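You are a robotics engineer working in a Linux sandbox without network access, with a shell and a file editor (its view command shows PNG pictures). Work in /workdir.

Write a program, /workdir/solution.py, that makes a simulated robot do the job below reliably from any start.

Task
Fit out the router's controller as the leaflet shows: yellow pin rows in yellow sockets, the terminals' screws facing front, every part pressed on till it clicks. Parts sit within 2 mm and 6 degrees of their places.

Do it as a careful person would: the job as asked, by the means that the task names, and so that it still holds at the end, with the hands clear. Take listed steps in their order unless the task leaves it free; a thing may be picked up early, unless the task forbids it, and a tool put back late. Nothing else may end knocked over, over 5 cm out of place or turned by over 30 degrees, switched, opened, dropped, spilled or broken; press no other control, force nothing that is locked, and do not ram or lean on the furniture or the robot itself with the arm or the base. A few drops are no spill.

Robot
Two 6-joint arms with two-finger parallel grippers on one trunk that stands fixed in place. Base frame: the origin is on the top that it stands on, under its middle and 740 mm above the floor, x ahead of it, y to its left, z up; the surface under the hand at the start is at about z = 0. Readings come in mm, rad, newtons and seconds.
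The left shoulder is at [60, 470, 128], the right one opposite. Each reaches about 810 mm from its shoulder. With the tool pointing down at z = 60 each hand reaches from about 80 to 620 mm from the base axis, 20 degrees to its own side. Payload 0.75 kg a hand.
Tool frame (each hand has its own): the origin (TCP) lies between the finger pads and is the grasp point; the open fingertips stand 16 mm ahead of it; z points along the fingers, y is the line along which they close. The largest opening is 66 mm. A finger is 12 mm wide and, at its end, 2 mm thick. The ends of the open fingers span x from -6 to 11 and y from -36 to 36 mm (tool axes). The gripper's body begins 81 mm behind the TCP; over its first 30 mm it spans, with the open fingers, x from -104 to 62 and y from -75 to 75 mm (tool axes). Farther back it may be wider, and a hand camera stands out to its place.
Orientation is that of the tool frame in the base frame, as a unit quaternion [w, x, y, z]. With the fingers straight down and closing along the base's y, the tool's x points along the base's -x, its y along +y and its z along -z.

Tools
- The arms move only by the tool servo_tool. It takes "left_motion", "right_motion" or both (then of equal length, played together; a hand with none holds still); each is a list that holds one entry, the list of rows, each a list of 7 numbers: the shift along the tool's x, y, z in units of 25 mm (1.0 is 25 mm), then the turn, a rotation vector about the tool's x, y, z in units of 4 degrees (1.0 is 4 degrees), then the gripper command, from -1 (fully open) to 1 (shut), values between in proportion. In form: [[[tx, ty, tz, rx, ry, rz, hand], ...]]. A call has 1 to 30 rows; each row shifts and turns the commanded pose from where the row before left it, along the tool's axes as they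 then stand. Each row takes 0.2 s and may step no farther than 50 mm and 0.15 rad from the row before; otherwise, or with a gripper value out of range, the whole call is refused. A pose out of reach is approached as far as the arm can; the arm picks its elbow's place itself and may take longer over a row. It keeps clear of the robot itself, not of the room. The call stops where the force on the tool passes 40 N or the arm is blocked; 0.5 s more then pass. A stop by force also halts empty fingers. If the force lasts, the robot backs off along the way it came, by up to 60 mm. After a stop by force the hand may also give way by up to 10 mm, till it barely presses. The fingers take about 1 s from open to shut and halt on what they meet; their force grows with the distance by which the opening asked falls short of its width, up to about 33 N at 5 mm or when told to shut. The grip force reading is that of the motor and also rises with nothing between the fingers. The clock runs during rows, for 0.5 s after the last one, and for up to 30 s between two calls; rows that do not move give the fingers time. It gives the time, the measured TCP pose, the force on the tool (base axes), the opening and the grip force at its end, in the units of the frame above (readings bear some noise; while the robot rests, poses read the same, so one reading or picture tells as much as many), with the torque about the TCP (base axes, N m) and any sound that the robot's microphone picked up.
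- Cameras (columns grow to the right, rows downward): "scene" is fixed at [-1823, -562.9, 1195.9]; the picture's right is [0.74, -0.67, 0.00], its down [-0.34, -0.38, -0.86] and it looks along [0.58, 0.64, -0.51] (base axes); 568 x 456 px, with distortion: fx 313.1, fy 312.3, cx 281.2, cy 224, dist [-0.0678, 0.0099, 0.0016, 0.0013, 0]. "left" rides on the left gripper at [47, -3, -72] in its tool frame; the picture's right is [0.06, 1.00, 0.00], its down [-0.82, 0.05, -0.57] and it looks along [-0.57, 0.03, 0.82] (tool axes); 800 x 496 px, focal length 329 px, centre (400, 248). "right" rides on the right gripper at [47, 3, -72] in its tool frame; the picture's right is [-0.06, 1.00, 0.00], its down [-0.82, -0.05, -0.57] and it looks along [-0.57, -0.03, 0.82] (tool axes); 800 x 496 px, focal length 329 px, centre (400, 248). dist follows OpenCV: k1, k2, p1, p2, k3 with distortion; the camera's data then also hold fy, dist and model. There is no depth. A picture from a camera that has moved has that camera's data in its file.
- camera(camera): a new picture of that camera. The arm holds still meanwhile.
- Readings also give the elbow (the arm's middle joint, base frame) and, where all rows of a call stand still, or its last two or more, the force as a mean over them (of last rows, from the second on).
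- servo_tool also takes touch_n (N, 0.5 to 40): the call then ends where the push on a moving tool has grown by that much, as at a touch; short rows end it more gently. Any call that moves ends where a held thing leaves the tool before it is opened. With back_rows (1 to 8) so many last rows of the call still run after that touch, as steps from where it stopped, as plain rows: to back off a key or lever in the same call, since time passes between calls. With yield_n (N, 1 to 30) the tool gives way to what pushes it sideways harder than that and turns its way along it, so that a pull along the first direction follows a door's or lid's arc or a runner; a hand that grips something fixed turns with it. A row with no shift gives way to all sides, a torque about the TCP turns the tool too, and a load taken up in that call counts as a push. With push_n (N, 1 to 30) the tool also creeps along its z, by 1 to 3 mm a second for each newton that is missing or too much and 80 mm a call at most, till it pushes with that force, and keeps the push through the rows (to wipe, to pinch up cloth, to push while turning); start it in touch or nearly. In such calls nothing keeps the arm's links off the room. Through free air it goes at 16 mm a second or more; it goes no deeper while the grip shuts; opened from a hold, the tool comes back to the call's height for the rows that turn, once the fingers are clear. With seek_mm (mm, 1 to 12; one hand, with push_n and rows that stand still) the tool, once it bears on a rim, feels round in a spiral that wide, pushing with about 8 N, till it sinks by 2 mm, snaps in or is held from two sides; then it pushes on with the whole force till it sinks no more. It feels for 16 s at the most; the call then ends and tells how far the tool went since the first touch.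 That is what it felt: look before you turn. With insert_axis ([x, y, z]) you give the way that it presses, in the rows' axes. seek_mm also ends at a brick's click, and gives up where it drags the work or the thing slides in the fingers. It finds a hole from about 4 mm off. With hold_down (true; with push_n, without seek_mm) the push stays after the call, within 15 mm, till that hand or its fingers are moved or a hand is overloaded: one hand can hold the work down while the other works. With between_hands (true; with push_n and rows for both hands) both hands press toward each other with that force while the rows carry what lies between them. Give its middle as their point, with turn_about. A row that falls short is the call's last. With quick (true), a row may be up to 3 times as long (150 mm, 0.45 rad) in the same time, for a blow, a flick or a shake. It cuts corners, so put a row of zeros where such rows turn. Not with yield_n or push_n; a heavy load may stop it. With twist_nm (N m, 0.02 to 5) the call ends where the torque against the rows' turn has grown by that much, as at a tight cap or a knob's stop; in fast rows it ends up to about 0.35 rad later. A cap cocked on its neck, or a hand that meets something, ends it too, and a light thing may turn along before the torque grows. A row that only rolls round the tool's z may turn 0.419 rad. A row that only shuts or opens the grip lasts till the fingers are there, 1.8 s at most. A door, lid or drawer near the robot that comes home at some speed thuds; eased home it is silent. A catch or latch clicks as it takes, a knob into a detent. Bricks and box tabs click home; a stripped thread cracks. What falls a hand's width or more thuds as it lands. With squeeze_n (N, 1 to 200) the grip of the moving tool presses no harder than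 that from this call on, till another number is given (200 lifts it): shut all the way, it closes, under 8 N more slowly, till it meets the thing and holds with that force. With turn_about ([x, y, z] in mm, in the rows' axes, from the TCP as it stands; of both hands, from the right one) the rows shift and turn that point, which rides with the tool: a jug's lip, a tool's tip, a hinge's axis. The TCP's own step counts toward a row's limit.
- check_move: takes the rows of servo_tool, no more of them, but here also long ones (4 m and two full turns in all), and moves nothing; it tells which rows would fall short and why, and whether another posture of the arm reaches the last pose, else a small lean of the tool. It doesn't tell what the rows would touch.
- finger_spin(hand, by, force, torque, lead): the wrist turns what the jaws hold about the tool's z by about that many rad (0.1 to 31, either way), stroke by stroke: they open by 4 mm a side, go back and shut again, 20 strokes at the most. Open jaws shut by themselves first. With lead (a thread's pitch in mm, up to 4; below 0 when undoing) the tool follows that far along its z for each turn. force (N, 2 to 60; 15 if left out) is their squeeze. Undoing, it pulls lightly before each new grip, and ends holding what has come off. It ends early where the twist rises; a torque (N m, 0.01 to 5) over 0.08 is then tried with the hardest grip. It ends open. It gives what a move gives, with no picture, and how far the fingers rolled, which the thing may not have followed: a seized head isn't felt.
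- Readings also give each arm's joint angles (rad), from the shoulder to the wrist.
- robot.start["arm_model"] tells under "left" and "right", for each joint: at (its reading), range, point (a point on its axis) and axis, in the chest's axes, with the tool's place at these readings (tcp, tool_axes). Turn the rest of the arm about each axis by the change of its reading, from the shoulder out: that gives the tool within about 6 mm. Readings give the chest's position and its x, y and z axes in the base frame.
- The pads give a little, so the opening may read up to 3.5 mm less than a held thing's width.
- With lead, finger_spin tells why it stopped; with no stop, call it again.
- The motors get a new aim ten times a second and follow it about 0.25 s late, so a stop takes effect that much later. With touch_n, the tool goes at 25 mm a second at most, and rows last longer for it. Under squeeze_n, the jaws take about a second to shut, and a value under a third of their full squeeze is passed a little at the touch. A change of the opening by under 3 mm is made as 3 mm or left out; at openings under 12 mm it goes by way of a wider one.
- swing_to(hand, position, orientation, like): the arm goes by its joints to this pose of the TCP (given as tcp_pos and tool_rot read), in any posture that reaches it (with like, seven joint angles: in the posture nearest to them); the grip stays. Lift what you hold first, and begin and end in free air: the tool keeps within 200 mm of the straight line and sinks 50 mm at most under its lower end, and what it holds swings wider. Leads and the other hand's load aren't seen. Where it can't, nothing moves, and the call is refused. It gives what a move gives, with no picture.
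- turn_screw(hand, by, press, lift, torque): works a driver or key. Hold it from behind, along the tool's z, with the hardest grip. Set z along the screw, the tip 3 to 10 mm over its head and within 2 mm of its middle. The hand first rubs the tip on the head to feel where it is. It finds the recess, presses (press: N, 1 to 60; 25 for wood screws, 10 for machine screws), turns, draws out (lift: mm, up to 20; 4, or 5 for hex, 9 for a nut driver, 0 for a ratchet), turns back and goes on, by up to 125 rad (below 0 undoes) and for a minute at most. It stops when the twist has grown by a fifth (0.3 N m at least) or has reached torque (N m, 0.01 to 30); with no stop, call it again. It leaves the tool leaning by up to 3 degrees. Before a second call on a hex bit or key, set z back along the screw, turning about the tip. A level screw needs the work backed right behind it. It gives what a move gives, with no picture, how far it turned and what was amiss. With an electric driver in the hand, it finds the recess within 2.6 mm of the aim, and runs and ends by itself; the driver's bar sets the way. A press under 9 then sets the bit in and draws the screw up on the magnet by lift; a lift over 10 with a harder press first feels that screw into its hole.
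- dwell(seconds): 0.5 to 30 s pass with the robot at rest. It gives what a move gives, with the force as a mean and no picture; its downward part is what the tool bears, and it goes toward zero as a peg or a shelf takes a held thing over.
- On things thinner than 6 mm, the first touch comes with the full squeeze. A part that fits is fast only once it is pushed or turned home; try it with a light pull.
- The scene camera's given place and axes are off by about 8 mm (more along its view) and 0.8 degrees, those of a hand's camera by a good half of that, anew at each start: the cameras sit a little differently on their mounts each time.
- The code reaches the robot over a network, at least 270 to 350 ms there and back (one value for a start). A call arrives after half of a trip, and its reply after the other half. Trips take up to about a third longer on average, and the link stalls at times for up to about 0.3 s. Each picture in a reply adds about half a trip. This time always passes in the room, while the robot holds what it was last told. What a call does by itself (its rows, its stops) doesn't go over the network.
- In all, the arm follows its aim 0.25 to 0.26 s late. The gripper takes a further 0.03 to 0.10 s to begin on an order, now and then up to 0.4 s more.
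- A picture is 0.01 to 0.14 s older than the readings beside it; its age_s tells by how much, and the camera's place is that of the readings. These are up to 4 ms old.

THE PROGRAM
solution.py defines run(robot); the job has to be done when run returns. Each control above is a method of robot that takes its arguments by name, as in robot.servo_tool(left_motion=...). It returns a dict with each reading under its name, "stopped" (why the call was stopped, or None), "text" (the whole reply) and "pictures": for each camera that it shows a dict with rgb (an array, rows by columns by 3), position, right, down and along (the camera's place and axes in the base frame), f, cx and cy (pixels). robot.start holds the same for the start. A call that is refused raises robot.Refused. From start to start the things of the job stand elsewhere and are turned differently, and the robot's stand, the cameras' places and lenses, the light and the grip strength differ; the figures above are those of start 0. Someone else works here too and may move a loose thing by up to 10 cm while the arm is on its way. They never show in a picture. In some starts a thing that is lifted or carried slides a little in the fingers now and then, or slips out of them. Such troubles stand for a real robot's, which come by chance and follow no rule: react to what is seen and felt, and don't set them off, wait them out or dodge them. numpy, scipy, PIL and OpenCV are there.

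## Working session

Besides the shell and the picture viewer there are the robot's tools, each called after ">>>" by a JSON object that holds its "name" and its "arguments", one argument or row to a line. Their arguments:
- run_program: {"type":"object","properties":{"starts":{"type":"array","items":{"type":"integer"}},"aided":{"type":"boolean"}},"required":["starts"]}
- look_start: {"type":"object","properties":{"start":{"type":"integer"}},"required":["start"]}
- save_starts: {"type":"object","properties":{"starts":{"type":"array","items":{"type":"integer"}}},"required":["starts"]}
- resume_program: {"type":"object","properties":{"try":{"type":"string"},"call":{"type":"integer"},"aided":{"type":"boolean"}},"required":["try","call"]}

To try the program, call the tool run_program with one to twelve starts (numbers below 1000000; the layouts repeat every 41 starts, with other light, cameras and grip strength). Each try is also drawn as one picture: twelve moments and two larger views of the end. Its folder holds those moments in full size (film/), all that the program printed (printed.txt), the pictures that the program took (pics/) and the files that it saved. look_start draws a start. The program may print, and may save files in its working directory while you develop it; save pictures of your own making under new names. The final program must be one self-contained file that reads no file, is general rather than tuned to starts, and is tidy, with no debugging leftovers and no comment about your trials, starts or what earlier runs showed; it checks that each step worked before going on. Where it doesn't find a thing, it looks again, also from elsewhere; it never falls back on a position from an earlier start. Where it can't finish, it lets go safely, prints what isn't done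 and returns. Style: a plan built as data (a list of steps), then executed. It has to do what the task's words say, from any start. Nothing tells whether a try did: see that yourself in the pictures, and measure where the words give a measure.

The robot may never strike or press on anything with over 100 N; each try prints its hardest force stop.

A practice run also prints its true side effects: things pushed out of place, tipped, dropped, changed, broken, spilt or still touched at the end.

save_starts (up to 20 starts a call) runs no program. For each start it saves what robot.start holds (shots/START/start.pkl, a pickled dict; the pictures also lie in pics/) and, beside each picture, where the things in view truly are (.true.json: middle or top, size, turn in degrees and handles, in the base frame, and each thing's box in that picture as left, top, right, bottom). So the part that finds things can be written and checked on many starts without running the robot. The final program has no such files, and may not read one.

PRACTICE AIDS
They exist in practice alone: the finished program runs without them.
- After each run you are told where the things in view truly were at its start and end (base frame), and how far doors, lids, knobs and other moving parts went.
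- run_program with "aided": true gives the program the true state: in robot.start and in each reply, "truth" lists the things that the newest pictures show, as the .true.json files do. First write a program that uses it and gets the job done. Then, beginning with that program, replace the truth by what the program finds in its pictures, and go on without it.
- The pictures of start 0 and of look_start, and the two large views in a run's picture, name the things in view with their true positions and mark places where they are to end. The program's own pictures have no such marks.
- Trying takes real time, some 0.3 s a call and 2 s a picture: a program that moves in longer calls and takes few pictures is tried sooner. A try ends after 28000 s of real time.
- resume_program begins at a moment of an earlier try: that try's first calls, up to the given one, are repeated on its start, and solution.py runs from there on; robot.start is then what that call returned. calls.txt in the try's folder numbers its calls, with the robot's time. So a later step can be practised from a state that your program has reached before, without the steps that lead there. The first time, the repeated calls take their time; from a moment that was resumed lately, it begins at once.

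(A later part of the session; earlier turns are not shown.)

```bash
cd /workdir/dev/src; cat i_arm.py j_planner.py
```

```text
# ---------------------------------------------------------------- the arms

SAG = np.array([0, 3.3, 2.2, 0, 0, 0]) * 1e-3
BAND = np.array([3.2, 18.5, 7.6, 3.3, 3.8, 4.4]) * 1e-3
SIGNS = {'left': np.array([-1, 1, 1, -1, 1, -1]), 'right': np.ones(6)}
WIDEST = 66.


class Trouble(Exception):
    """A step did not work out."""


def eased(rows):
    """Shares of a way that takes so many rows at full speed, starting and ending gently."""
    count = int(np.ceil(rows)) + 2
    speed = np.minimum(np.minimum(np.arange(1, count + 1) / 2, np.arange(count, 0, -1) ** 1.5 / 6), 1)
    return np.cumsum(speed) / speed.sum()


class Arm:
    """One arm: its joint readings q, the aim that its motors were given, and the part that it holds.

    A joint at rest stays put while its aim is within BAND of q + LEAD, so moves lead by that much and then let up.
    """

    def __init__(self, robot, side, calibration):
        self.robot, self.side, self.calibration = robot, side, calibration
        self.q = self.opening = self.part = self.hold = self.held = None
        self.read(robot.start)
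        self.aim, self.sure, self.width = self.q, False, WIDEST
        self.mount = inv(forward(side, self.q)) @ camera_pose(robot.start['pictures'][side])

    @property
    def tool(self):
        return self.calibration.tool(self.side, self.q)

    def bodies(self, q, opening=None):
        """Forearm, hand and load at these readings."""
        _, points, _ = chain(self.side, self.calibration.true_joints(self.side, q))
        hand = [hand_corners(round(opening or max(self.width, self.opening)))]
        if self.part:
            hand.append(apply(self.hold, self.part.kind.hull))
        return np.concatenate([beam(points[2], points[3], 42)[None], apply(self.calibration.tool(self.side, q), np.concatenate(hand))])

    def neutral(self, q):
        return q - SAG * weight_torques(self.side, q)

    def read(self, reply):
        """The joint readings are rounded more coarsely than the tool's place, which therefore refines them."""
        q = np.delete(reply[self.side + '_joint angles'], 2) * SIGNS[self.side]
        tool, points, axes = chain(self.side, q)
        J = np.cross(axes, tool[:3, 3] - points)
        self.q = q + J @ np.linalg.solve(J.T @ J + 1e4 * EYE, reply[self.side + '_tcp_pos'] - tool[:3, 3])
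        self.opening = reply[self.side + '_opening']

    def shoot(self):
        picture = self.robot.camera(camera=self.side)['pictures'][self.side]
        self.q = inverse(self.side, camera_pose(picture) @ inv(self.mount))
        return Shot(self.side, self.q, self.opening, picture['rgb'][::-1, ::-1])

    def settle(self):
        """In free air, make the motors' aim known again."""
        aim = self.neutral(self.q)
        T = forward(self.side, aim)
        self.read(self.robot.swing_to(hand=self.side, position=T[:3, 3].tolist(),
                                      orientation=np.roll(Rotation.from_matrix(T[:3, :3]).as_quat(), 1).tolist(),
                                      like=np.insert(aim * SIGNS[self.side], 2, 0).tolist()))
        self.aim, self.sure = aim, True

    def send(self, aims, **options):
        rows, T = [], forward(self.side, self.aim)
        for aim in aims:
            goal = forward(self.side, aim)
            mm, deg = gap(T, goal)
            for left in range(int(max(mm / 49, deg / 8.4)) + 1, 0, -1):
                x = unstep(inv(T) @ goal) / left
                rows.append(np.r_[x[:3] / 25, np.degrees(x[3:]) / 4, 1 - 2 * self.width / WIDEST].tolist())
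                T = T @ step(x)
        for first in range(0, len(rows), 30):
            reply = self.robot.servo_tool(**{self.side + '_motion': [rows[first:first + 30]]}, **options)
            self.read(reply)
            if reply['stopped'] or any('out of reach' in key for key in reply):
                self.aim, self.sure = self.neutral(self.q), False
                if not options:
                    raise Trouble(f'the {self.side} arm was held up')
                return reply
        self.aim = aims[-1]
        return reply

    def follow(self, way, relax=True):
        """Go through joint readings, one for each row."""
        aims, before, lead = [], self.q, self.aim - self.neutral(self.q)
        for q in way:
            moved = np.abs(q - before) > 5e-4
            lead, before = np.where(moved, BAND * np.sign(q - before), lead), np.where(moved, q, before)
            aims.append(self.neutral(q) + lead)
        return self.send(aims + aims[-1:] + [self.neutral(way[-1])] * relax)

    def sweep(self, goal):
        """Go to these readings with all joints turning evenly."""
        poses = [forward(self.side, q) for q in np.linspace(self.q, goal, 9)]
        mm, deg = 8 * np.max([gap(a, b) for a, b in zip(poses, poses[1:])], 0)
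        self.follow([self.q + t * (goal - self.q) for t in eased(max(mm / 44, deg / 7.8))])

    def slide(self, T, pace=12., relax=True):
        """Bring the tool to a pose in a straight line."""
        here = self.tool
        mm, deg = gap(here, T)
        way = [self.calibration.joints(self.side, blend(here, T, t)) for t in eased(max(mm / pace, deg / 6))]
        if any(q is None for q in way):
            raise Trouble(f'the {self.side} arm does not reach')
        self.follow(way, relax)

    def grip(self, width):
        self.width = float(np.clip(width, 0, WIDEST))
        return self.send([self.aim])


# ---------------------------------------------------------------- grasps

FINGERTIP = np.array([2.6, 0., 16.])


class Grasp:
    """A way to hold a part: the tool's pose in the part's frame, the width held, and how unsteady the hold is."""

    def __init__(self, T, width, cost=0.):
        self.T, self.width, self.cost = T, round(width, 1), cost

    def hand(self, *spares):
        return apply(self.T, np.concatenate([hand_corners(self.width + spares[0])]
                                            + [finger_corners(self.width + spare) for spare in spares[1:]]))


@functools.lru_cache(None)
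def grasps(kind):
    """All ways in which the fingertips can lie on one of a part's pads."""
    found, hull, grid = [], Solids(kind.hull), np.linspace(-.95, .95, 20)
    angles = range(-30, 31, 15) if kind.stands else range(-180, 180, 15)
    for axis, pad in kind.pads:
        middle, half, along = pad.mean(0), np.ptp(pad, axis=0) / 2, EYE[1 - axis]
        face = middle + half * (grid[:, None, None] * along + grid[:, None] * UP).reshape(-1, 3)
        for angle, across in itertools.product(np.radians(angles), (EYE[axis], -EYE[axis])):
            ahead = along * np.sin(angle) - UP * np.cos(angle)
            R = np.array([np.cross(across, ahead), across, ahead]).T
            wide, width, deep = half @ np.abs(R) * [1, 2, 1]
            for depth, aside in itertools.product((3.3, 4.6, 6.5, 9, 12), (0,) if kind.stands else (0, -3.5, 3.5, -7, 7)):
                if depth > 2 * deep + 3 or abs(aside) > max(wide - 2, 0):
                    continue
                T = pose(R, middle + R @ ([aside, 0, depth - deep] - FINGERTIP))
                x, _, z = (FINGERTIP - apply(inv(T), face)).T
                touched = (z > 1.5) & (np.abs(x) < 4.7 + .28 * z)
                area = touched.mean() * 4 * half[2] * (half @ along)
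                if area > 9 and Solids(apply(T, finger_corners(width + 1, front=17))).clearance(hull, 1) > 0:
                    found.append(Grasp(T, width, 28 / area + .05 * abs(face[touched].mean(0) @ along)))
    spins = kind.twins[:len(kind.twins) // 2] if kind.shape.round[0] else kind.twins[:1]
    return [Grasp(spin @ grasp.T, grasp.width, grasp.cost) for spin in spins for grasp in found]


# ---------------------------------------------------------------- planning

EASY_LOW = np.array([-2.9, -1.7, .58, -2.9, .22, -2.92])
EASY_HIGH = np.array([2.9, 1.16, 2.85, 2.9, 2.1, 2.92])
OTHER = {'left': 'right', 'right': 'left'}
HOVER, STAND_OFF = 38., 60.
MEETING_TURNS = [rz(a) @ ry(tilt) @ rz(roll - a) @ DOWN for tilt in (0, 22, 45, 68, 90)
                 for a in range(0, 360 if tilt else 1, 30) for roll in range(0, 360, 20)]
MEETING_PLACES = [(x, y, 175) for x in (210, 280) for y in (-90, 0, 90)]


def strain(q):
    """How near the joints are to their ends; infinite beyond them."""
    room = -np.ones(1) if q is None else np.minimum(q - EASY_LOW, EASY_HIGH - q)
    return np.inf if room.min() < 0 else float((np.maximum(1 - room / .3, 0) ** 2).sum())


def shortfall(value, wanted):
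    return max(1 - value / wanted, 0) ** 2


def home(side):
    return pose(DOWN, (280, np.sign(SHOULDER[side][1]) * 390, 270))


class Option:
    """One arm's grasp of a part at some place, the opening to come and go with, and what speaks against it."""

    def __init__(self, cost, side, grasp, opening, seat=None, twin=None):
        self.cost, self.side, self.grasp, self.opening, self.seat, self.twin = cost, side, grasp, opening, seat, twin


class Planner:
    """Works out grasps, hand-overs, views and routes that keep clear of everything known."""

    def __init__(self, scene, arms):
        self.scene, self.arms, self.calibration = scene, arms, scene.calibration

    def room(self, *without, arm=None):
        bodies = [SURROUNDINGS, STAND, self.scene.obstacles(*without, *(arm.part for arm in self.arms.values()))]
        if arm:
            other = self.arms[OTHER[arm.side]]
            bodies.append(other.bodies(other.q))
        return Solids(np.concatenate(bodies))

    def reach(self, side, *poses):
        return max(strain(self.calibration.joints(side, T)) for T in poses)

    def option(self, side, place, grasp, room, slack=0.):
        """How well a hand can be on a part that rests at this place, if it can."""
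        T = place @ grasp.T
        if T[2, 2] > -.76 or strain(inverse(side, T @ shift(z=-10))) > 9 and norm(T[:3, 3] - SHOULDER[side]) > 720:
            return None
        cost = grasp.cost + 4 * (1 + T[2, 2]) + self.reach(side, T, T @ shift(z=-HOVER), shift(z=HOVER) @ T)
        if cost == np.inf:
            return None
        body = Solids(apply(T, hand_corners(grasp.width + 8)[2:])).clearance(room, 15)
        tips = Solids(apply(T, finger_corners(grasp.width + 4.5))).clearance(room, 2)
        if body < 2 - slack or tips < .2 - slack:
            return None
        openings = []
        for spare, penalty in ((14, 0), (8.5, .35), (4.5, 1.2)):
            opening = min(grasp.width + spare, WIDEST)
            beside = Solids(apply(T, finger_corners(opening, front=13.5))).clearance(room, 3)
            openings.append((penalty + 2.5 * shortfall(beside, 2.7), opening))
            if beside > 2.5:
                break
        penalty, opening = min(openings)
        return Option(cost + penalty + shortfall(body, 15) + .4 * shortfall(tips, 2), side, grasp, opening)

    def picks(self, side, part, place):
        room = self.room(part)
        options = (self.option(side, place, grasp, room) for grasp in grasps(part.kind))
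        return sorted(filter(None, options), key=lambda option: option.cost)

    def seating(self, side, grasp, seats, room, slack=0.):
        """The best of the seats for a part held in this way, if any can be reached."""
        options = []
        for seat in seats:
            for twin in seat.kind.twins:
                option = self.option(side, self.scene.fixture('board') @ seat.T @ twin, grasp, room, slack)
                if option:
                    option.seat, option.twin = seat, twin
                    options.append(option)
        return min(options, key=lambda option: option.cost, default=None)

    def seatings(self, side, part, seats):
        room = self.room(part)
        options = (self.seating(side, grasp, seats, room) for grasp in grasps(part.kind) if grasp.T[2, 2] < -.76)
        return sorted(filter(None, options), key=lambda option: option.cost)

    @staticmethod
    def crossing(giver, taker):
        """The cost of two hands holding one part at once, and the opening that the second comes with."""
        if giver.T[:3, 2] @ taker.T[:3, 2] > .4:
            return np.inf, None
        first, choices = Solids(giver.hand(2, 9)), []
        for spare, penalty in ((14, 0), (9, .35)):
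            hand = taker.hand(spare, 2)
            fingers = Solids(hand).clearance(first, 4)
            if fingers > .8:
                body = Solids(hand[4:-2]).clearance(first, 20)
                choices.append((penalty + 2.5 * shortfall(fingers, 4) + shortfall(body, 20), taker.width + spare))
            if not .8 < fingers < 3:
                break
        return min(choices, default=(np.inf, None))

    def best_pair(self, firsts, seconds, tries=2500):
        """The cheapest pair of a giver's and a taker's option, with the taker's opening for the hand-over."""
        best = (np.inf, None, None, None)
        pairs = [(a.cost + b.cost, a, b) for a in firsts for b in seconds if a.grasp.T[:3, 2] @ b.grasp.T[:3, 2] < .4]
        for cost, a, b in sorted(pairs, key=lambda pair: pair[0])[:tries]:
            if cost > best[0] - .15:
                break
            extra, opening = self.crossing(a.grasp, b.grasp)
            if cost + extra < best[0]:
                best = cost + extra, a, b, opening
        return best

    def from_table(self, part, place, seats):
        """The best way to pick a part up, counting what has to follow: its cost and the option."""
        ways, room = [], self.room(part)
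        picks = {side: self.picks(side, part, place) for side in self.arms}
        for side, options in picks.items():
            for pick in options:
                if ways and pick.cost + pick.grasp.cost > min(way[0] for way in ways):
                    break
                seating = self.seating(side, pick.grasp, seats, room) if pick.grasp.T[2, 2] < -.76 else None
                ways.append((pick.cost + (seating.cost if seating else 20 + pick.cost), pick))
        for side, options in picks.items():
            if options and not part.kind.stands and min(way[0] for way in ways) > 6:
                cost, pick, _, _ = self.best_pair(options, self.seatings(OTHER[side], part, seats))
                ways.append((cost + 3, pick))
        return min(ways, key=lambda way: way[0], default=(np.inf, None))

    def meeting(self, giver, taker, grasp):
        """Where to hold a part so that the other hand can take it with this grasp: the giver's readings."""
        between, choices = inv(grasp.T) @ inv(giver.hold), []
        for R, place in itertools.product(MEETING_TURNS, MEETING_PLACES):
            T = pose(R, place)
            given = T @ between
            if given[2, 2] < .3 and given[1, 2] * SHOULDER[giver.side][1] < 150:
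                qs = inverse(taker.side, T), inverse(giver.side, given)
                cost = sum(map(strain, qs))
                if cost < np.inf:
                    choices.append((cost + .5 * R[2, 2] + sum(.1 * q[3] ** 2 + .03 * q[5] ** 2 + .5 * shortfall(q[4], .9)
                                                              for q in qs), T, given))
        room = self.room()
        for _, T, given in sorted(choices, key=lambda choice: choice[0])[:60]:
            if (self.reach(taker.side, T, T @ shift(z=-STAND_OFF)) < 1.5
                    and self.reach(giver.side, given, given @ shift(z=-STAND_OFF)) < 1.5):
                qs = self.calibration.joints(giver.side, given), self.calibration.joints(taker.side, T)
                a, b = giver.bodies(qs[0]), taker.bodies(qs[1])
                if (min(Solids(a).clearance(room), Solids(b).clearance(room)) > 24
                        and min(Solids(a[:1]).clearance(Solids(b)), Solids(b[:1]).clearance(Solids(a))) > 24):
                    return qs[0]
        raise Trouble('the hands cannot meet')

    def view(self, part, distance, earlier):
        """An arm and its readings for a clear, slanting look at a part, unlike the earlier directions."""
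        choices, room = [], self.room(part)
        points = apply(part.T, part.kind.shape.middle + .5 * np.ptp(part.kind.shape.points, axis=0) * CORNERS * .7)
        for arm, yaw, tilt in itertools.product(self.arms.values(), range(-180, 180, 20), (-10, 5, 20, 35)):
            R, mount = rz(yaw) @ ry(-tilt) @ DOWN, self.scene.mounts[arm.side]
            line = R @ ry(-28) @ UP
            T = pose(R, part.centre - distance * line - R @ mount[:3, 3])
            q = self.calibration.joints(arm.side, T)
            if arm.part is None and strain(q) < np.inf:
                cost = strain(q) + abs(tilt - 7) / 25 + .15 * np.abs(q - arm.q).sum() + norm(T[:2, 3] - SHOULDER[arm.side][:2]) / 400
                cost += sum(2 * shortfall(norm(line - other), .7) for other in earlier)
                cost += 1.5 * (1 - abs(line @ part.T[:3, 0])) * ('terminal' in part.kind.name)
                choices.append((cost + 4 * room.hide((T @ mount)[:3, 3], points).mean(), arm, q, line))
        for _, arm, q, line in sorted(choices, key=lambda choice: choice[0]):
            if Solids(arm.bodies(q, WIDEST)).clearance(room) > 16:
                return arm, q, line
        raise Trouble(f'there is no view of the {part.kind.name}')

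    def route(self, arm, goal):
        """Joint readings to go through, one after the other, so as to keep clear of everything."""
        room = self.room(arm=arm)
        ends = [(self.calibration.tool(arm.side, q), Solids(arm.bodies(q)).clearance(room)) for q in (arm.q, goal)]

        def around(T):
            moves = [shift(z=45) @ T, T @ shift(z=-60), shift(z=110) @ T,
                     shift(*(70 * unit(home(arm.side)[:3, 3] - T[:3, 3]) + 50 * UP)) @ T]
            return [q for q in (self.calibration.joints(arm.side, T) for T in moves) if strain(q) < np.inf]

        @functools.lru_cache(None)
        def clear(i, j):
            for q in np.linspace(nodes[i], nodes[j], 3 + int(np.abs(nodes[i] - nodes[j]) @ [30, 30, 22, 12, 12, 7]))[1:]:
                at = self.calibration.tool(arm.side, q)
                need = min([20] + [had - 2.5 + .25 * max(gap(T, at)[0] - 4, 0) for T, had in ends])
                if Solids(arm.bodies(q)).clearance(room, 21) < need:
                    return False
            return True

        leaving, coming = around(ends[0][0]), around(ends[1][0])
        hubs = [np.r_[inverse(arm.side, shift(x, -np.sign(SHOULDER[arm.side][1]) * y) @ home(arm.side))[:5], roll]
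                for x, y in ((0, 0), (-50, 170)) for roll in ((arm.q[5] + goal[5]) / 2, arm.q[5], goal[5])]
        nodes, first = [arm.q, goal, *leaving, *hubs, *coming], np.cumsum([2, len(leaving), len(hubs), len(coming)])
        stages = [[()] + [(i,) for i in range(a, b)] for a, b in zip(first, first[1:])]
        paths = [(0, *a, *b, *c, 1) for a, b, c in itertools.product(*stages)]
        for path in sorted(paths, key=lambda path: sum(.4 + np.abs(nodes[i] - nodes[j]).max() for i, j in zip(path, path[1:]))):
            if all(clear(i, j) for i, j in zip(path, path[1:])):
                return [nodes[i] for i in path[1:]]
        raise Trouble(f'the {arm.side} arm has no clear way')
```

```bash
cd /workdir/dev/src; cat d_models.py h_scene.py
```

```text
# ---------------------------------------------------------------- the kit (board frame: x away from the robot, y left)

def board_pieces():
    pieces = [box('board', 0, 0, 123.9, 189.9, 4.4, 10), box('teal', 0, 0, 133.5, 199.4, 0, 4.4),
              box('teal', 0, 0, 59.3, 228, 0, 2.5), box('black', -5, -41, 6.3, 21.1, 10, 18.1),
              box('metal', -5, -74, 11.8, 11.8, 10, 21.5), disc('metal', -5, -74, 4.45, 21.5, 44.9),
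              disc('metal', -5, -74, 3, 44.9, 57.6)]
    for y in (46, 0, -46):
        pieces += [box('yellow', 34, y + 6.35, 23, 4.1, 10, 18.1), box('black', 34, y - 6.35, 23, 4.1, 10, 18.1),
                   disc('metal', 34, y, 2.85, 10, 15.9)]
    for side, colour in ((-1, 'yellow'), (1, 'black')):
        pieces += [box(colour, -5 + side * 7.62, 8, 4.1, 40.8, 10, 18.1),
                   box('black', -5, 66 + side * 7.62, 15.3, 4.1, 10, 18.1)]
        for x in (-21, 53):
            pieces += [disc('gold', x, side * 91, 3.9, 10, 41.2), disc('gold', x, side * 91, 2.1, 41.2, 47.1)]
    for y, long, colour in ((68, 24.35, 'green'), (24, 24.35, 'green'), (-20, 24.35, 'green'), (-66, 18.35, 'orange')):
        pieces.append(box(colour, -55.2, y, 1.8, long, 10, 18.6))
        for side in (-1, 1):
            pieces += [box(colour, -50, y + side * (long / 2 - .9), 12.2, 1.8, 10, 18.6),
                       box(colour, -44.8, y + side * (long / 4 + 1.03), 1.8, long / 2 - 2.06, 10, 18.6)]
    return pieces


def pin_rows(along, spacing, length, top, colours):
    """Two headers with their pins, running along x or y."""
    pieces = []
    for side, colour in zip((1, -1), colours):
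        for material, long, wide, z in ((colour, length, 2.55, (6.1, top)), ('pins', length - 1.7, .8, (0, 6.1))):
            pieces.append(box(material, 0, side * spacing, long, wide, *z) if along == 'x'
                          else box(material, side * spacing, 0, wide, long, *z))
    return pieces


def driver_pieces():
    return (pin_rows('x', 6.35, 20.1, 8.6, ('yellow', 'black'))
            + [box('purple', 0, 0, 20.25, 15.3, 8.6, 10.17), box('yellow', 0, 7.1, 20.1, 1.1, 10.17, 10.5),
               box('metal', 0, 0, 14.2, 11.1, 10.17, 13.2), box('black', 0, 0, 13, 10.9, 13.2, 21.85)]
            + [box('metal', i * 3.23, 0, 1.28, 11.1, 13.2, 21.96) for i in range(-2, 3)])


def module_pieces():
    return (pin_rows('y', 7.62, 38.1, 8.8, ('black', 'yellow'))
            + [box('red', 0, 0, 17.9, 44.2, 8.8, 10.27), box('yellow', -8.1, 0, 1.8, 38.1, 10.27, 10.95),
               box('metal', 0, -4.4, 13.1, 23.2, 10.27, 15.9), box('metal', 0, 18.1, 7.35, 8, 10.27, 14.4)])


def relay_pieces():
    return pin_rows('x', 7.62, 12.6, 9.3, ('black', 'black')) + [box('blue', 0, 0, 15.5, 19.6, 9.3, 23.95)]


def fuse_pieces():
    return ([box('yellow', 0, 0, 3.3, 19, 6.6, 16.85), box('yellow', 0, 0, 4.7, 18.9, 16.85, 19)]
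            + [box('metal', 0, side * 4.6, .5, 5.3, 0, 6.6) for side in (-1, 1)])


def terminal_pieces(colour, length, screws):
    pieces = [box(colour, 0, 0, 11.85, length, 8.25, 21.85), box(colour, 0, 0, 7.6, length - 2.85, 0, 8.25),
              box(colour, 2.7, 0, 5.4, 2.3, 0, 8.25)]
    for y in screws:
        pieces += [box('black', 0, y, 4.2, 3.2, 21.8, 21.9), box('screw', -5.95, y, .3, 2.7, 13.8, 16.5)]
    return pieces


def cover_pieces():
    pieces = [box('cream', 0, 0, 87.9, 195.9, 0, 3), disc('hole', 0, 0, 16.9, 2.9, 3.05),
              disc('hole', -21, -74, 5.1, 2.9, 3.05)]
    for side in (-1, 1):
        pieces += [box('cream', side * 21.9, 0, 2.8, 46.6, 3, 14.9), box('cream', 0, side * 21.9, 46.6, 2.8, 3, 14.9)]
        pieces += [disc('hole', x, side * 91, 2.25, 2.9, 3.05) for x in (-37, 37)]
    return pieces


class Kind:
    """One sort of part: its shape, the boxes it may be gripped on and the boxes it fills.

    It is spotted by a patch of its colours of at least the given area (mm2); vivid is how well its colours
    stand out at best. twins are the turns about its upright axis after which it fits its place as well.
    """

    def __init__(self, name, pieces, colours, area, vivid, pads, hull, twins=(0,), stands=False):
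        self.name, self.colours, self.area, self.vivid, self.stands = name, colours, area, vivid, stands
        self.shape = Shape(pieces, max(1.2, np.max([piece[5:] for piece in pieces]) / 33))
        self.pads = [(axis, block(*extents)) for axes, extents in pads for axis in axes]
        self.hull = np.array([block(*extents) for extents in hull])
        self.twins = [pose(rz(a)) for a in twins]


def slab(length, width, bottom, top, y=0.):
    return (-length / 2, length / 2), (y - width / 2, y + width / 2), (bottom, top)


def terminal(name, colour, length, screws):
    body = slab(12, length, 8.2, 22)
    return Kind(name, terminal_pieces(colour, length, screws), (colour,), 70, .7, [((0, 1), body)],
                [body, slab(10.8, length - 2.85, 0, 8.2)])


HEATSINK, DRIVER_PCB = slab(14.2, 11.1, 10.2, 22), slab(20.3, 15.3, 6.1, 10.2)
CAN, MODULE_PCB = slab(13.1, 23.2, 10.3, 16, -4.4), slab(18, 44.3, 6.1, 10.3)
RELAY_BODY, FUSE_BODY, COLLAR = slab(15.6, 19.7, 9.2, 24), slab(4.7, 19, 6.6, 19), slab(46.6, 46.6, 3, 15)
FAN_BODY, KNOB_BODY = slab(40, 40, 0, 28), slab(20, 20, 0, 18)
KINDS = {kind.name: kind for kind in [
    Kind('module', module_pieces(), ('red',), 60, .4, [((0,), CAN), ((0,), MODULE_PCB), ((1,), slab(18, 44.3, 8.8, 10.3))],
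         [CAN, MODULE_PCB, slab(7.4, 8, 10.3, 14.4, 18.1), slab(16, 36.4, 0, 6.1)]),
    Kind('knob', [disc('red', 0, 0, 10, 0, 17.8)], ('red',), 100, .7, [((0,), KNOB_BODY)], [KNOB_BODY], range(0, 360, 30), True),
    Kind('relay', relay_pieces(), ('blue',), 90, .6, [((0, 1), RELAY_BODY)], [RELAY_BODY, slab(12.6, 17.8, 0, 9.2)], (0, 180)),
    terminal('motor terminal', 'green', 22.7, (-7.58, -2.53, 2.53, 7.58)),
    terminal('power terminal', 'orange', 16.9, (-3.53, 3.53)),
    Kind('fuse', fuse_pieces(), ('yellow',), 90, .6, [((0, 1), FUSE_BODY)], [FUSE_BODY, slab(1, 14.5, 0, 6.6)], (0, 180)),
    Kind('driver', driver_pieces(), ('purple', 'yellow', 'gold'), 25, .3, [((0, 1), HEATSINK), ((0, 1), DRIVER_PCB)],
         [HEATSINK, DRIVER_PCB, slab(18.6, 13.5, 0, 6.1)]),
    Kind('fan', [box('black', 0, 0, 39.7, 39.7, 0, 27.7), disc('cream', 0, 0, 7.7, 27.6, 27.8)], ('black',), 500, .4,
         [((0, 1), FAN_BODY)], [FAN_BODY], (0, 90, 180, 270), True),
    Kind('cover', cover_pieces(), ('cream',), 3000, .45, [((0, 1), COLLAR)], [COLLAR, slab(88, 196, 0, 3)], stands=True),
]}

BOARD = Shape(board_pieces(), 2.)
MAT = Shape([box('mat', 0, 0, 170, 190, 0, 10), box('black', 0, -63, 7, 22, 10, 17)], 4.)
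SHEET = Shape([box('cream', 0, 0, 1, 420, 0, 297)], 8.)
SHEET_LEAN = pose(ry(27))


class Seat:
    """Where a part's origin is on the board when it is pressed home, and how far above that it first touches."""

    def __init__(self, kind, x, y, z, entry):
        self.kind, self.T, self.entry = KINDS[kind], shift(x, y, z), entry


PLAN = [
    ('stepper drivers', [Seat('driver', 34, y, 12, 6.5) for y in (46, 0, -46)]),
    ('processor module', [Seat('module', -5, 8, 12, 6.5)]),
    ('relay', [Seat('relay', -5, 66, 12, 6.5)]),
    ('fuse', [Seat('fuse', -5, -41, 11.5, 7)]),
    ('motor terminals', [Seat('motor terminal', -50, y, 10.3, 8.5) for y in (68, 24, -20)]),
    ('power terminal', [Seat('power terminal', -50, -66, 10.3, 8.5)]),
    ('cover', [Seat('cover', 16, 0, 41.2, 6)]),
    ('fan', [Seat('fan', 16, 0, 44.2, 12)]),
    ('speed knob', [Seat('knob', -5, -74, 46, 12)]),
]
COUNT = {seats[0].kind: len(seats) for _, seats in PLAN}


# ---------------------------------------------------------------- what lies on the table

PLATES = {'board': (BOARD, 'board', (124, 190), 10, range(-12, 13, 4)),
          'mat': (MAT, 'mat', (170, 190), 10, range(-12, 13, 4)),
          'cover': (KINDS['cover'].shape, 'cream', (88, 196), 3, range(0, 180, 5))}
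BOARD_HULL = np.concatenate([BOARD.corners[:-20], [block(*slab(12.2, 24.4, 10, 18.6, y)) + [-50, 0, 0] for y in (68, 24, -20, -66)]])
LEAFLET_HULL = np.array([[[x, y, z] for z, xs in ((0, (0, 193)), (266, (134, 140))) for x in xs for y in (-211, 211)]], float)


class Part:
    def __init__(self, kind, sighting):
        self.kind, self.seat, self.facing = kind, None, 0.
        self.T = self.covariance = self.distance = self.trust = None
        self.update(sighting)

    def update(self, sighting):
        self.T, self.covariance, self.distance = sighting.T, sighting.covariance, sighting.distance
        self.trust = sighting.trust

    def face(self, shot):
        """Weigh up on which side a terminal's screws show, and turn its pose round if they are on the other."""
        shape, turned = self.kind.shape, self.T @ pose(rz(180))
        pixels, colours, area = patch(shape, self.T, shot)
        bare = SUITS[MATERIAL[self.kind.colours[0]], colours]
        for sign, T in ((1, self.T), (-1, turned)):
            screws = (painted(shape, T, shot, pixels) == MATERIAL['screw']) & (colours >= 0)
            self.facing += sign * area * (.7 - bare[screws]).sum() / 20
        if self.facing < 0:
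            self.T, self.facing = turned, -self.facing

    @property
    def centre(self):
        return apply(self.T, self.kind.shape.middle)

    @property
    def hull(self):
        return apply(self.T, self.kind.hull)


class Scene:
    """The fixtures and the parts, as the pictures have shown them."""

    def __init__(self):
        self.calibration = Calibration()
        self.mounts, self.greys, self.parts = {}, {}, []
        self.leaflet = None

    def fixture(self, name):
        return self.calibration.mark(name) if name in self.calibration.marks else None

    def obstacles(self, *without):
        bodies = [apply(T, hull) for T, hull in ((self.fixture('board'), BOARD_HULL), (self.fixture('mat'), MAT.corners),
                                                 (self.leaflet, LEAFLET_HULL)) if T is not None]
        return np.concatenate([NOTHING] + bodies + [part.hull for part in self.parts if part not in without])

    def ground(self, point):
        for name, half in (('board', (62, 95)), ('mat', (85, 95))):
            T = self.fixture(name)
            if T is not None and (np.abs(apply(inv(T), point)[:2]) < half).all():
                return 10.
        return 0.

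    def place(self, shot, others=NOTHING):
        shot.place(self.calibration.tool(shot.side, shot.q), self.mounts[shot.side], others)

    def sight(self, name, shot, T, covariance, reaches):
        """Fit a flat thing to a picture and, if it is borne out, let it improve the calibration."""
        shape = PLATES[name][0]
        others = np.concatenate([NOTHING] + [part.hull for part in self.parts if part.kind.shape is not shape])
        fits = [shot.fit(shape, T @ pose(rz(a)), covariance, reaches, others) for a in ((0, 180) if name == 'cover' else (0,))]
        T, covariance, edges = max(fits, key=lambda found: found[2])
        if edges < .5 or np.trace(covariance[:3, :3]) > 2:
            return None
        self.calibration.note(name, shape, shot, T, covariance)
        return T

    def calibrate(self, shots):
        """Find board, mat and cover in the pictures and fit the arms' errors to them."""
        self.calibration.sightings.clear()
        for shot in shots:
            self.place(shot)
            for name, (_, colour, size, height, turns) in PLATES.items():
                T, score = find_plate([shot], SUITS[MATERIAL[colour]], size, height, turns)
                if score > (.55 if name == 'cover' else .3):
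                    self.sight(name, shot, T, spread(15, 3), (12, 12, 9, 7, 5, 3, 2, 2))
        for _ in range(2):
            self.calibration.solve(6)
            self.calibration.sightings.clear()
            for shot in shots:
                self.place(shot)
                for name in list(self.calibration.marks):
                    self.sight(name, shot, self.fixture(name), spread(8, 2), (9, 6, 4, 3, 2, 2))
        self.calibration.solve(4)
        for shot in shots:
            self.place(shot)

    def find_leaflet(self, shots):
        """The leaflet's foot looks like the wall's, so the best line at each distance is tried and the outline decides."""
        paper = np.maximum(SUITS[MATERIAL['cream']], 1 - GROUND)
        found = []
        for near in np.arange(self.fixture('board')[0, 3] + 70, 640, 45):
            T, score = find_plate(shots, paper, (36, 420), 0, range(-24, 25, 2), near, near + 45)
            T = T @ shift(-18) @ SHEET_LEAN
            for reach in (9, 6, 4):
                for shot in shots:
                    T = shot.fit(SHEET, T, spread([3, 3, .1], [.03, .03, .8]), (reach,))[0]
            edges = [shot.fit(SHEET, T, spread(4, 1), (8, 5, 3, 2))[2] for shot in shots]
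            found.append((np.mean(np.sort(edges)[-3:]) + .3 * score, T @ inv(SHEET_LEAN)))
        self.leaflet = max(found, key=lambda pair: pair[0])[1]

    def rest(self, kind, T, shot):
        """Slide a pose along the line of sight till the part lies on what is under it, and level it if it nearly is."""
        middle = kind.shape.middle
        if kind.stands or norm(lean(T)) < .25:
            T = nudge(T, np.r_[0, 0, 0, lean(T)], apply(T, middle))
        ray = apply(T, middle) - shot.camera[:3, 3]
        lowest = apply(T, kind.hull)[..., 2].min()
        raised, low = (shift(*(ray * (height - lowest) / min(ray[2], -20))) @ T for height in (10, 0))
        return raised if self.ground(apply(raised, middle)) else low

    def locate(self, kind, shot, centre, former=None, effort=1):
        """Search a picture for a part's pose near a point; with more effort, also around the runners-up."""
        shape, found = kind.shape, []

        def weigh(starts):
            for T in starts:
                seen = Sighting(kind, shot, self.rest(kind, T, shot), spread(3, 2 if kind.stands else 7), T)
                seen.score *= 1 - .15 * np.clip((np.degrees(norm(lean(seen.T))) - 12) / 8, 0, 1) - .04 * (seen.T[2, 2] < -.9)
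                found.append(seen)
            return max(found, key=lambda seen: seen.score)

        starts = [] if former is None else [former]
        if kind.stands:
            best = weigh(starts + sweep(shape, shot, centre, STANDING, 16, 24 if kind.name == 'cover' else 12, 5))
            return weigh([best.T, best.T @ pose(rz(180))])
        best = weigh(starts + sweep(shape, shot, centre, FLAT, 14, 12, 6) + sweep(shape, shot, centre, LEANING, 14, 12, 1 + 2 * effort))
        tried = []
        for _ in range(effort):
            fresh = [seen for seen in found if all(gap(seen.T, T)[1] > 12 for T in tried)]
            if not fresh or (tried and best.trust > .7):
                break
            tried.append(max(fresh, key=lambda seen: seen.score).T)
            best = weigh(sweep(shape, shot, apply(tried[-1], shape.middle), NEARBY @ tried[-1][:3, :3], 4, 17, 3))
        return best

    def spots(self, kind, shot, masked):
        """Where patches of a part's colours lie that nothing known accounts for."""
        mask = np.isin(LIKELIEST[shot.index], [MATERIAL[colour] for colour in kind.colours]) & ~masked
        count, labels = cv2.connectedComponents(cv2.dilate(mask.astype(np.uint8), np.ones((5, 5), np.uint8)))
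        areas, us, vs = (np.bincount(labels[mask], weights, count) for weights in (None, columns, rows))
        found = []
        for i in np.flatnonzero(areas > 12):
            pixel = np.array([us[i], vs[i]]) / areas[i]
            point = shot.ground(pixel, self.ground(shot.ground(pixel, 20)) + (14 if kind.stands else 9))
            far = norm(point - shot.camera[:3, 3])
            size = areas[i] * (far / FOCAL) ** 2
            if kind.area < size < 5 * kind.shape.radius ** 2 and -40 < point[0] < 660 and abs(point[1]) < 500 and far < 520:
                found.append(point)
        return found

    def board_mask(self, shot, kind):
        """The pixels where the board itself has a part's colours."""
        alike = {'black': list(COLOURS), 'green': ['teal'], 'red': ['orange']}.get(kind.colours[0], [])
        alike += ['gold', 'yellow', 'orange'] * bool({'yellow', 'orange'} & set(kind.colours)) + list(kind.colours)
        pieces = np.isin(BOARD.material[:-1], [MATERIAL[m] for m in alike])
        pieces &= (BOARD.half[:, 0] < 25) | (kind.colours[0] == 'black')
        return shot.covered(apply(self.fixture('board'), BOARD.corners[pieces]), 4)

    def loose(self, kind=None):
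        return [part for part in self.parts if not part.seat and kind in (None, part.kind)]

    def notice(self, shot, least=.15):
        """Add the parts that a picture shows for the first time, or better than before."""
        fixed = shot.covered(np.concatenate([apply(self.leaflet, LEAFLET_HULL), STAND]), 3) | (shot.hidden > 0)
        for kind in KINDS.values():
            known = [body for part in self.parts if part.trust > .65 or part.seat for body in part.hull]
            if sum(part.kind is kind and (part.trust > .65 or bool(part.seat)) for part in self.parts) >= COUNT[kind]:
                continue
            for point in self.spots(kind, shot, fixed | self.board_mask(shot, kind) | shot.covered(known, 4)):
                part = Part(kind, self.locate(kind, shot, point))
                rivals = [other for other in self.parts if norm(other.centre - part.centre) < 13 + 7 * (other.kind is kind)]
                if part.trust > max([least] + [2 if other.seat else other.trust for other in rivals]):
                    self.parts = [other for other in self.parts if other not in rivals] + [part]
        for kind in KINDS.values():
            ranked = sorted((part for part in self.parts if part.kind is kind), key=lambda part: -part.trust - bool(part.seat))
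            spare = ranked[COUNT[kind] + any(part.trust < .6 for part in ranked[:COUNT[kind]]):]
            self.parts = [part for part in self.parts if part not in spare]

    def follow(self, part, shot, covariance, span, others=NOTHING):
        """A fresh sighting of a part that is near where it was thought to be."""
        shape = part.kind.shape
        cells = 26 if part.kind.name == 'cover' else 17
        starts = [part.T] + sweep(shape, shot, part.centre, [part.T[:3, :3]], span, cells, 1)
        found = [Sighting(part.kind, shot, part.T, covariance, T, apply(T @ inv(part.T), others)) for T in starts]
        return max(found, key=lambda seen: seen.score)
```

```bash
cd /workdir/dev/src; cat k_cell.py g_calibration.py; cat ../e5.py
```

```text
# ---------------------------------------------------------------- doing the job

SURVEY = [(430, 280, 280, 0, 0), (300, 250, 280, 0, 0), (170, 250, 280, 0, -8), (220, 300, 260, -150, 0), (260, 170, 250, -80, 0)]
ASSEMBLY = Shape(board_pieces() + [(*p[:2], p[2] + 16, p[3], p[4] + 41.2, *p[5:]) for p in cover_pieces()], 2.5)


def along(T, covariance):
    """A covariance given in a frame's own axes, in the outer ones."""
    B = np.kron(np.eye(2), T[:3, :3])
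    return B @ covariance @ B.T


class Cell:
    """The robot at its table."""

    def __init__(self, robot):
        self.scene = Scene()
        self.arms = {side: Arm(robot, side, self.scene.calibration) for side in SHOULDER}
        self.planner = Planner(self.scene, self.arms)

    def other(self, arm):
        return self.arms[OTHER[arm.side]]

    def look(self, arm, masking=True):
        shot, other = arm.shoot(), self.other(arm)
        shot.develop(self.scene.greys[arm.side])
        self.scene.place(shot, other.bodies(other.q) if masking else NOTHING)
        return shot

    def park(self, arm):
        if gap(arm.tool, home(arm.side))[0] > 25:
            self.travel(arm, home(arm.side), False)

    def travel(self, arm, goal, make_way=True):
        """Take an arm through free air to a tool pose or to joint readings."""
        q = goal if goal.ndim == 1 else self.scene.calibration.joints(arm.side, goal)
        if q is None:
            raise Trouble(f'the {arm.side} arm does not reach')
        if make_way:
            self.park(self.other(arm))
        if not arm.sure:
            arm.settle()
        for via in self.planner.route(arm, q):
            arm.sweep(via)

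    def survey(self):
        """Look the table over with both hands, calibrate the arms and find the parts."""
        scene, shots = self.scene, []
        for arm in sorted(self.arms.values(), key=lambda arm: -abs(arm.tool[1, 3])):
            arm.width = WIDEST
            self.travel(arm, shift(z=15) @ home(arm.side), False)
        for side, arm in self.arms.items():
            sign, own = np.sign(SHOULDER[side][1]), []
            for x, y, z, yaw, tilt in SURVEY:
                self.travel(arm, inverse(side, pose(rz(sign * yaw) @ ry(-tilt) @ DOWN, (x, sign * y, z))))
                own.append(arm.shoot())
                DEBUG('survey', own[-1])
            self.park(arm)
            scene.greys[side] = table_grey([shot.rgb for shot in own])
            for shot in own:
                shot.develop(scene.greys[side])
            scene.mounts[side] = fit_fingers(np.max([shot.image for shot in own], 0), arm.mount, arm.opening)[0]
            shots += own
        scene.calibrate(shots)
        scene.find_leaflet(shots)
        for shot in shots:
            scene.notice(shot)
        DEBUG('surveyed', None, scene=scene)

    def examine(self, part):
        """Look closely at a part, from other sides if need be, till its pose is certain."""
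        scene, kind, lines = self.scene, part.kind, []
        part.trust = part.facing = 0.
        for _ in range(4):
            arm, q, line = self.planner.view(part, 235 if kind.name == 'cover' else 150, lines)
            lines.append(line)
            self.travel(arm, q)
            shot = self.look(arm)
            seen = scene.locate(kind, shot, part.centre, part.T, 4)
            DEBUG('examine', shot, kind=kind, seen=seen, before=part.T)
            if seen.trust > max(part.trust - .1, .4):
                if gap(seen.T @ pose(rz(180)), part.T)[1] < 20 and 'terminal' in kind.name:
                    seen.T = seen.T @ pose(rz(180))
                part.facing *= gap(seen.T, part.T)[1] < 20
                part.update(seen)
                if 'terminal' in kind.name:
                    part.face(shot)
                    DEBUG('facing', None, facing=part.facing)
            if part.trust > .62 and (part.facing > 1 or 'terminal' not in kind.name):
                break
            if part.trust == 0 and seen.trust < .2 and len(lines) > 1:
                break
        if part.trust == 0:
            scene.parts.remove(part)
        for neighbour in scene.loose():
            if neighbour is not part and norm(neighbour.centre - part.centre) < 75 and neighbour.distance > 200:
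                seen = scene.locate(neighbour.kind, shot, neighbour.centre, neighbour.T)
                if seen.trust > .45:
                    neighbour.update(seen)
        scene.notice(shot, .42)
        if part not in scene.parts:
            raise Trouble(f'the {kind.name} is not where it was')

    def close_in(self, arm, part, grasp, backs, span, others=lambda: NOTHING):
        """Steer the open hand onto a part, looking at it at each distance on the way, and grip it."""
        for back in backs:
            shot = self.look(arm, masking=False)
            seen = self.scene.follow(part, shot, spread(span / 4, span / 3), span, others())
            DEBUG('close_in', shot, kind=part.kind, seen=seen, before=part.T)
            if seen.trust < .3 or gap(seen.T, part.T)[1] > 15:
                raise Trouble(f'the {part.kind.name} is not as expected')
            part.T, span = seen.T, 5
            arm.slide(part.T @ grasp.T @ shift(z=-back))
        goal = part.T @ grasp.T
        for _ in range(3):
            miss = (inv(goal) @ arm.tool)[:3, 3]
            DEBUG('miss', None, miss=miss)
            if (np.abs(miss) < [1.3, 1.5, 1.]).all():
                break
            arm.slide(goal)
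        arm.grip(0)
        DEBUG('gripped', None, opening=arm.opening, width=grasp.width)
        if not max(grasp.width - 4.5, .6) < arm.opening < grasp.width + 2.5:
            raise Trouble(f'the grip on the {part.kind.name} is not right')
        arm.part, arm.hold, arm.held = part, inv(grasp.T), arm.opening

    def inspect(self, arm, shot=None):
        """Measure how the part sits in the fingers."""
        part, shot = arm.part, shot or self.look(arm)
        part.T = shot.tool @ arm.hold
        seen = self.scene.follow(part, shot, along(shot.tool, spread([2, .5, 2], [1.5, 5, 1.5])), 5)
        DEBUG('inspect', shot, kind=part.kind, seen=seen, before=part.T)
        if seen.trust < .25:
            raise Trouble(f'the {part.kind.name} is not in the hand as expected')
        part.T, arm.hold = seen.T, inv(shot.tool) @ seen.T

    def pick(self, part, option):
        arm = self.arms[option.side]
        arm.width = option.opening
        self.travel(arm, part.T @ option.grasp.T @ shift(z=-HOVER))
        self.close_in(arm, part, option.grasp, (15, 0), 10)
        arm.slide(shift(z=HOVER) @ arm.tool)
        self.inspect(arm)

    def hand_over(self, giver, grasp, opening):
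        taker, part = self.other(giver), giver.part
        self.travel(giver, self.planner.meeting(giver, taker, grasp))
        self.inspect(giver)
        taker.width = opening
        self.travel(taker, part.T @ grasp.T @ shift(z=-STAND_OFF), False)
        fingers = apply(inv(giver.hold), finger_outline(giver.opening + 2))
        self.close_in(taker, part, grasp, (32, 15, 0), 24, lambda: apply(part.T, fingers))
        giver.part = None
        giver.grip(giver.opening + 10)
        giver.slide(giver.tool @ shift(z=-STAND_OFF))
        self.park(giver)
        self.inspect(taker)

    def sight_board(self, arm, board):
        """The board's pose as this hand's camera sees it now, with the held part measured in the same picture."""
        shot = self.look(arm)
        if arm.part:
            hold = arm.hold
            self.inspect(arm, shot)
            arm.hold, arm.part.T = hold, shot.tool @ hold
        covered = any(part.seat and part.kind.name == 'cover' for part in self.scene.parts)
        others = [part.hull for part in self.scene.parts if not (part.seat and part.kind.name == 'cover')]
        T, covariance, edges = shot.fit(ASSEMBLY if covered else BOARD, board, spread(3, 1), (10, 7, 5, 3, 2, 2), np.concatenate(others))
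        DEBUG('board', shot, T=T, before=board, edges=edges, covariance=covariance, covered=covered)
        if edges < .4:
            raise Trouble('the board is not where it was')
        return T

    def seat(self, arm, option):
        seat, board = option.seat, self.scene.fixture('board')

        def goal(height):
            return board @ shift(z=height) @ seat.T @ option.twin @ inv(arm.hold)

        self.travel(arm, goal(seat.entry + 22))
        board = self.sight_board(arm, board)
        PUSH(self, arm, option, goal, board)


# ---------------------------------------------------------------- calibration

def weight_torques(side, q):
    """What the arm's own weight loads each joint with (N m)."""
    tool, points, axes = chain(side, q)
    s, e, w = points[[0, 2, 3]]
    masses = np.array([.8, .8, .67])[:, None]
    centres = np.array([s + .68 * (e - s), e + .58 * (w - e), w + 70 * tool[:3, 2] - 15 * tool[:3, 0]])
    beyond = np.arange(6)[:, None] <= [1, 3, 5]
    moments = np.cross(centres - points[:, None], -9.81e-3 * masses * UP)
    return np.einsum('jmk,jk,jm->j', moments, axes, beyond)


class Calibration:
    """Where the hands truly are for given readings, fitted to all sightings of things that lie still on the table.

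    Each arm has six joint offsets, six joint sags and a small shift and turn of the hand on the wrist.
    """
    USUAL = np.r_[np.zeros(9), .025, .025, np.zeros(7)]
    SPREAD = np.r_[[.035] * 6, 1e-4, .004, .004, .015, .015, .015, [.6] * 3, [.004] * 3]

    def __init__(self):
        self.terms = {side: self.USUAL.copy() for side in SHOULDER}
        self.marks, self.sightings = {}, []

    def true_joints(self, side, q):
        return q + self.terms[side][:6] + self.terms[side][6:12] * weight_torques(side, q)

    def tool(self, side, q):
        return forward(side, self.true_joints(side, q)) @ step(self.terms[side][12:])

    def joints(self, side, T):
        """The readings at which the tool truly has this pose, or None."""
        q = inverse(side, T @ inv(step(self.terms[side][12:])))
        if q is None:
            return None
        reading = q
        for _ in range(2):
            reading = reading + q - self.true_joints(side, reading)
        return reading

    def mark(self, name):
        x, y, turn = self.marks[name]
        return pose(about_z(turn), (x, y, 0))

    def note(self, name, shape, shot, T, covariance):
        self.marks.setdefault(name, np.r_[T[:2, 3], np.arctan2(T[1, 0], T[0, 0])])
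        self.sightings.append((name, shape.middle, shot.side, shot.q, weight_torques(shot.side, shot.q),
                               inv(shot.tool) @ T, np.linalg.inv(4 * covariance + spread(.4, .08))))

    def solve(self, rounds=2):
        names = list(self.marks)
        arms = {side: slice(18 * i, 18 * i + 18) for i, side in enumerate(self.terms)}
        marks = {name: slice(36 + 3 * i, 39 + 3 * i) for i, name in enumerate(names)}
        firm = np.r_[self.SPREAD ** -2, self.SPREAD ** -2, np.full(3 * len(names), 1e-4)]
        for _ in range(rounds):
            H = np.diag(firm)
            b = firm * np.concatenate([self.USUAL - x for x in self.terms.values()] + [np.zeros(3 * len(names))])
            for name, middle, side, q, load, relative, weight in self.sightings:
                terms = self.terms[side]
                tool, points, axes = chain(side, q + terms[:6] + terms[6:12] * load)
                seen, R = tool @ step(terms[12:]) @ relative, tool[:3, :3].T
                miss, at = offset(seen, self.mark(name), middle), apply(seen, middle)
                by_joint = np.c_[np.cross(axes, at - points), axes]
                J = np.zeros((len(b), 6))
                J[arms[side]] = np.r_[by_joint, by_joint * load[:, None], np.c_[R, 0 * R],
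                                      np.c_[np.cross(R, at - tool[:3, 3]), R]]
                J[marks[name]] = -np.eye(6)[[0, 1, 5]]
                weighted = J @ weight / (1 + np.sqrt(miss @ weight @ miss) / 4)
                H, b = H + weighted @ J.T, b - weighted @ miss
            change = np.linalg.solve(H, b)
            for side in arms:
                self.terms[side] += change[arms[side]]
            for name in marks:
                self.marks[name] += change[marks[name]]
def brief(o,side): return ' | '.join(f'{k}: {v}' for k,v in o.items() if k not in('text','pictures','truth') and not any(w in k for w in('joint','elbow','chest','rot','stopped in',OTHER[side]+'_')))
def PUSH(cell,arm,option,goal,board):
    seat=option.seat;rng=np.random.default_rng(0);cal=cell.scene.calibration;side=arm.side;global DEBUG;D=DEBUG
    import io,contextlib
    def where():
        nonlocal board
        with contextlib.redirect_stdout(io.StringIO()): board=cell.sight_board(arm,board)
        return unstep(inv(board@seat.T)@arm.part.T@inv(option.twin))
    fm=lambda x:str(np.r_[x[:3],np.degrees(x[3:])].round(1).tolist())
    for i in range(22):
        off=shift(*(rng.uniform(-1.3,1.3,2)*(i>1)),seat.entry)
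        qc=cal.joints(side,board@off@seat.T@option.twin@inv(arm.hold));reach=norm(arm.tool[:2,3]-SHOULDER[side][:2]);up=np.r_[0,-1/reach,0,0,0,0]
        for k in range(2):
            want=qc+up*6;arm.follow([arm.q+t*(want-arm.q) for t in eased(.5 if i else 2)])
        a=where();q0=arm.q.copy();down=qc[1]-q0[1]+5/reach
        base=arm.aim.copy();aims=[base+[0,BAND[1]+down*t,0,0,0,0] for t in np.linspace(.15,1,7)]
        o=arm.send(aims+aims[-1:]*2);b=where()
        print('try',i,COUNTER[0],'off',off[:2,3].round(1),'hover',fm(a),'down',fm(b),'dq',((arm.q-q0)*1e3).round().tolist(),o[side+'_force'],o.get('heard'))
        arm.send([base-[0,BAND[1]+2/reach,0,0,0,0]]*3)
    raise Trouble('done')
WHICH={384:'module',345:'driver',323:'relay',273:'fuse',352:'motor terminal',332:'cover'}
def run(robot):
    robot=Rec(robot);cell=Cell(robot);sc=cell.scene;pl=cell.planner;CELL.append(cell);name=WHICH[round(robot.start['left_tcp_pos'][0])]
    try:
        cell.survey()
        seats=[s for s in SEATS if s.kind.name==name]
        for part in sorted(sc.loose(seats[0].kind),key=lambda p:-p.trust)[:len(seats)]:
                try:
                    cell.examine(part);cost,o=pl.from_table(part,part.T,seats);print('plan',cost)
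                    if cost>20: continue
                    cell.pick(part,o);arm=cell.arms[o.side];g=Grasp(inv(arm.hold),o.grasp.width)
                    st=pl.seating(arm.side,g,seats,pl.room(),1.5)
                    if not st:
                        c,_,st,op=pl.best_pair([Option(0,arm.side,g,0)],pl.seatings(OTHER[arm.side],part,seats));print('pass',c)
                        cell.hand_over(arm,st.grasp,op);arm=cell.other(arm)
                    print('tool in seat',f6(st.twin@inv(arm.hold)),arm.side)
                    cell.seat(arm,st);seats.remove(st.seat)
                except Trouble as e:
                    print('TROUBLE',e,[[(k,v) for k,v in x['o'].items() if 'reach' in k or k=='stopped'] for x in LOG if x['kind']=='servo_tool' and (x['o']['stopped'] or any('reach' in k for k in x['o']))][-1:])
                    if any(a.part or a.width==0 for a in cell.arms.values()): return
    finally: save();print('\n'*3+' '*1500)
```

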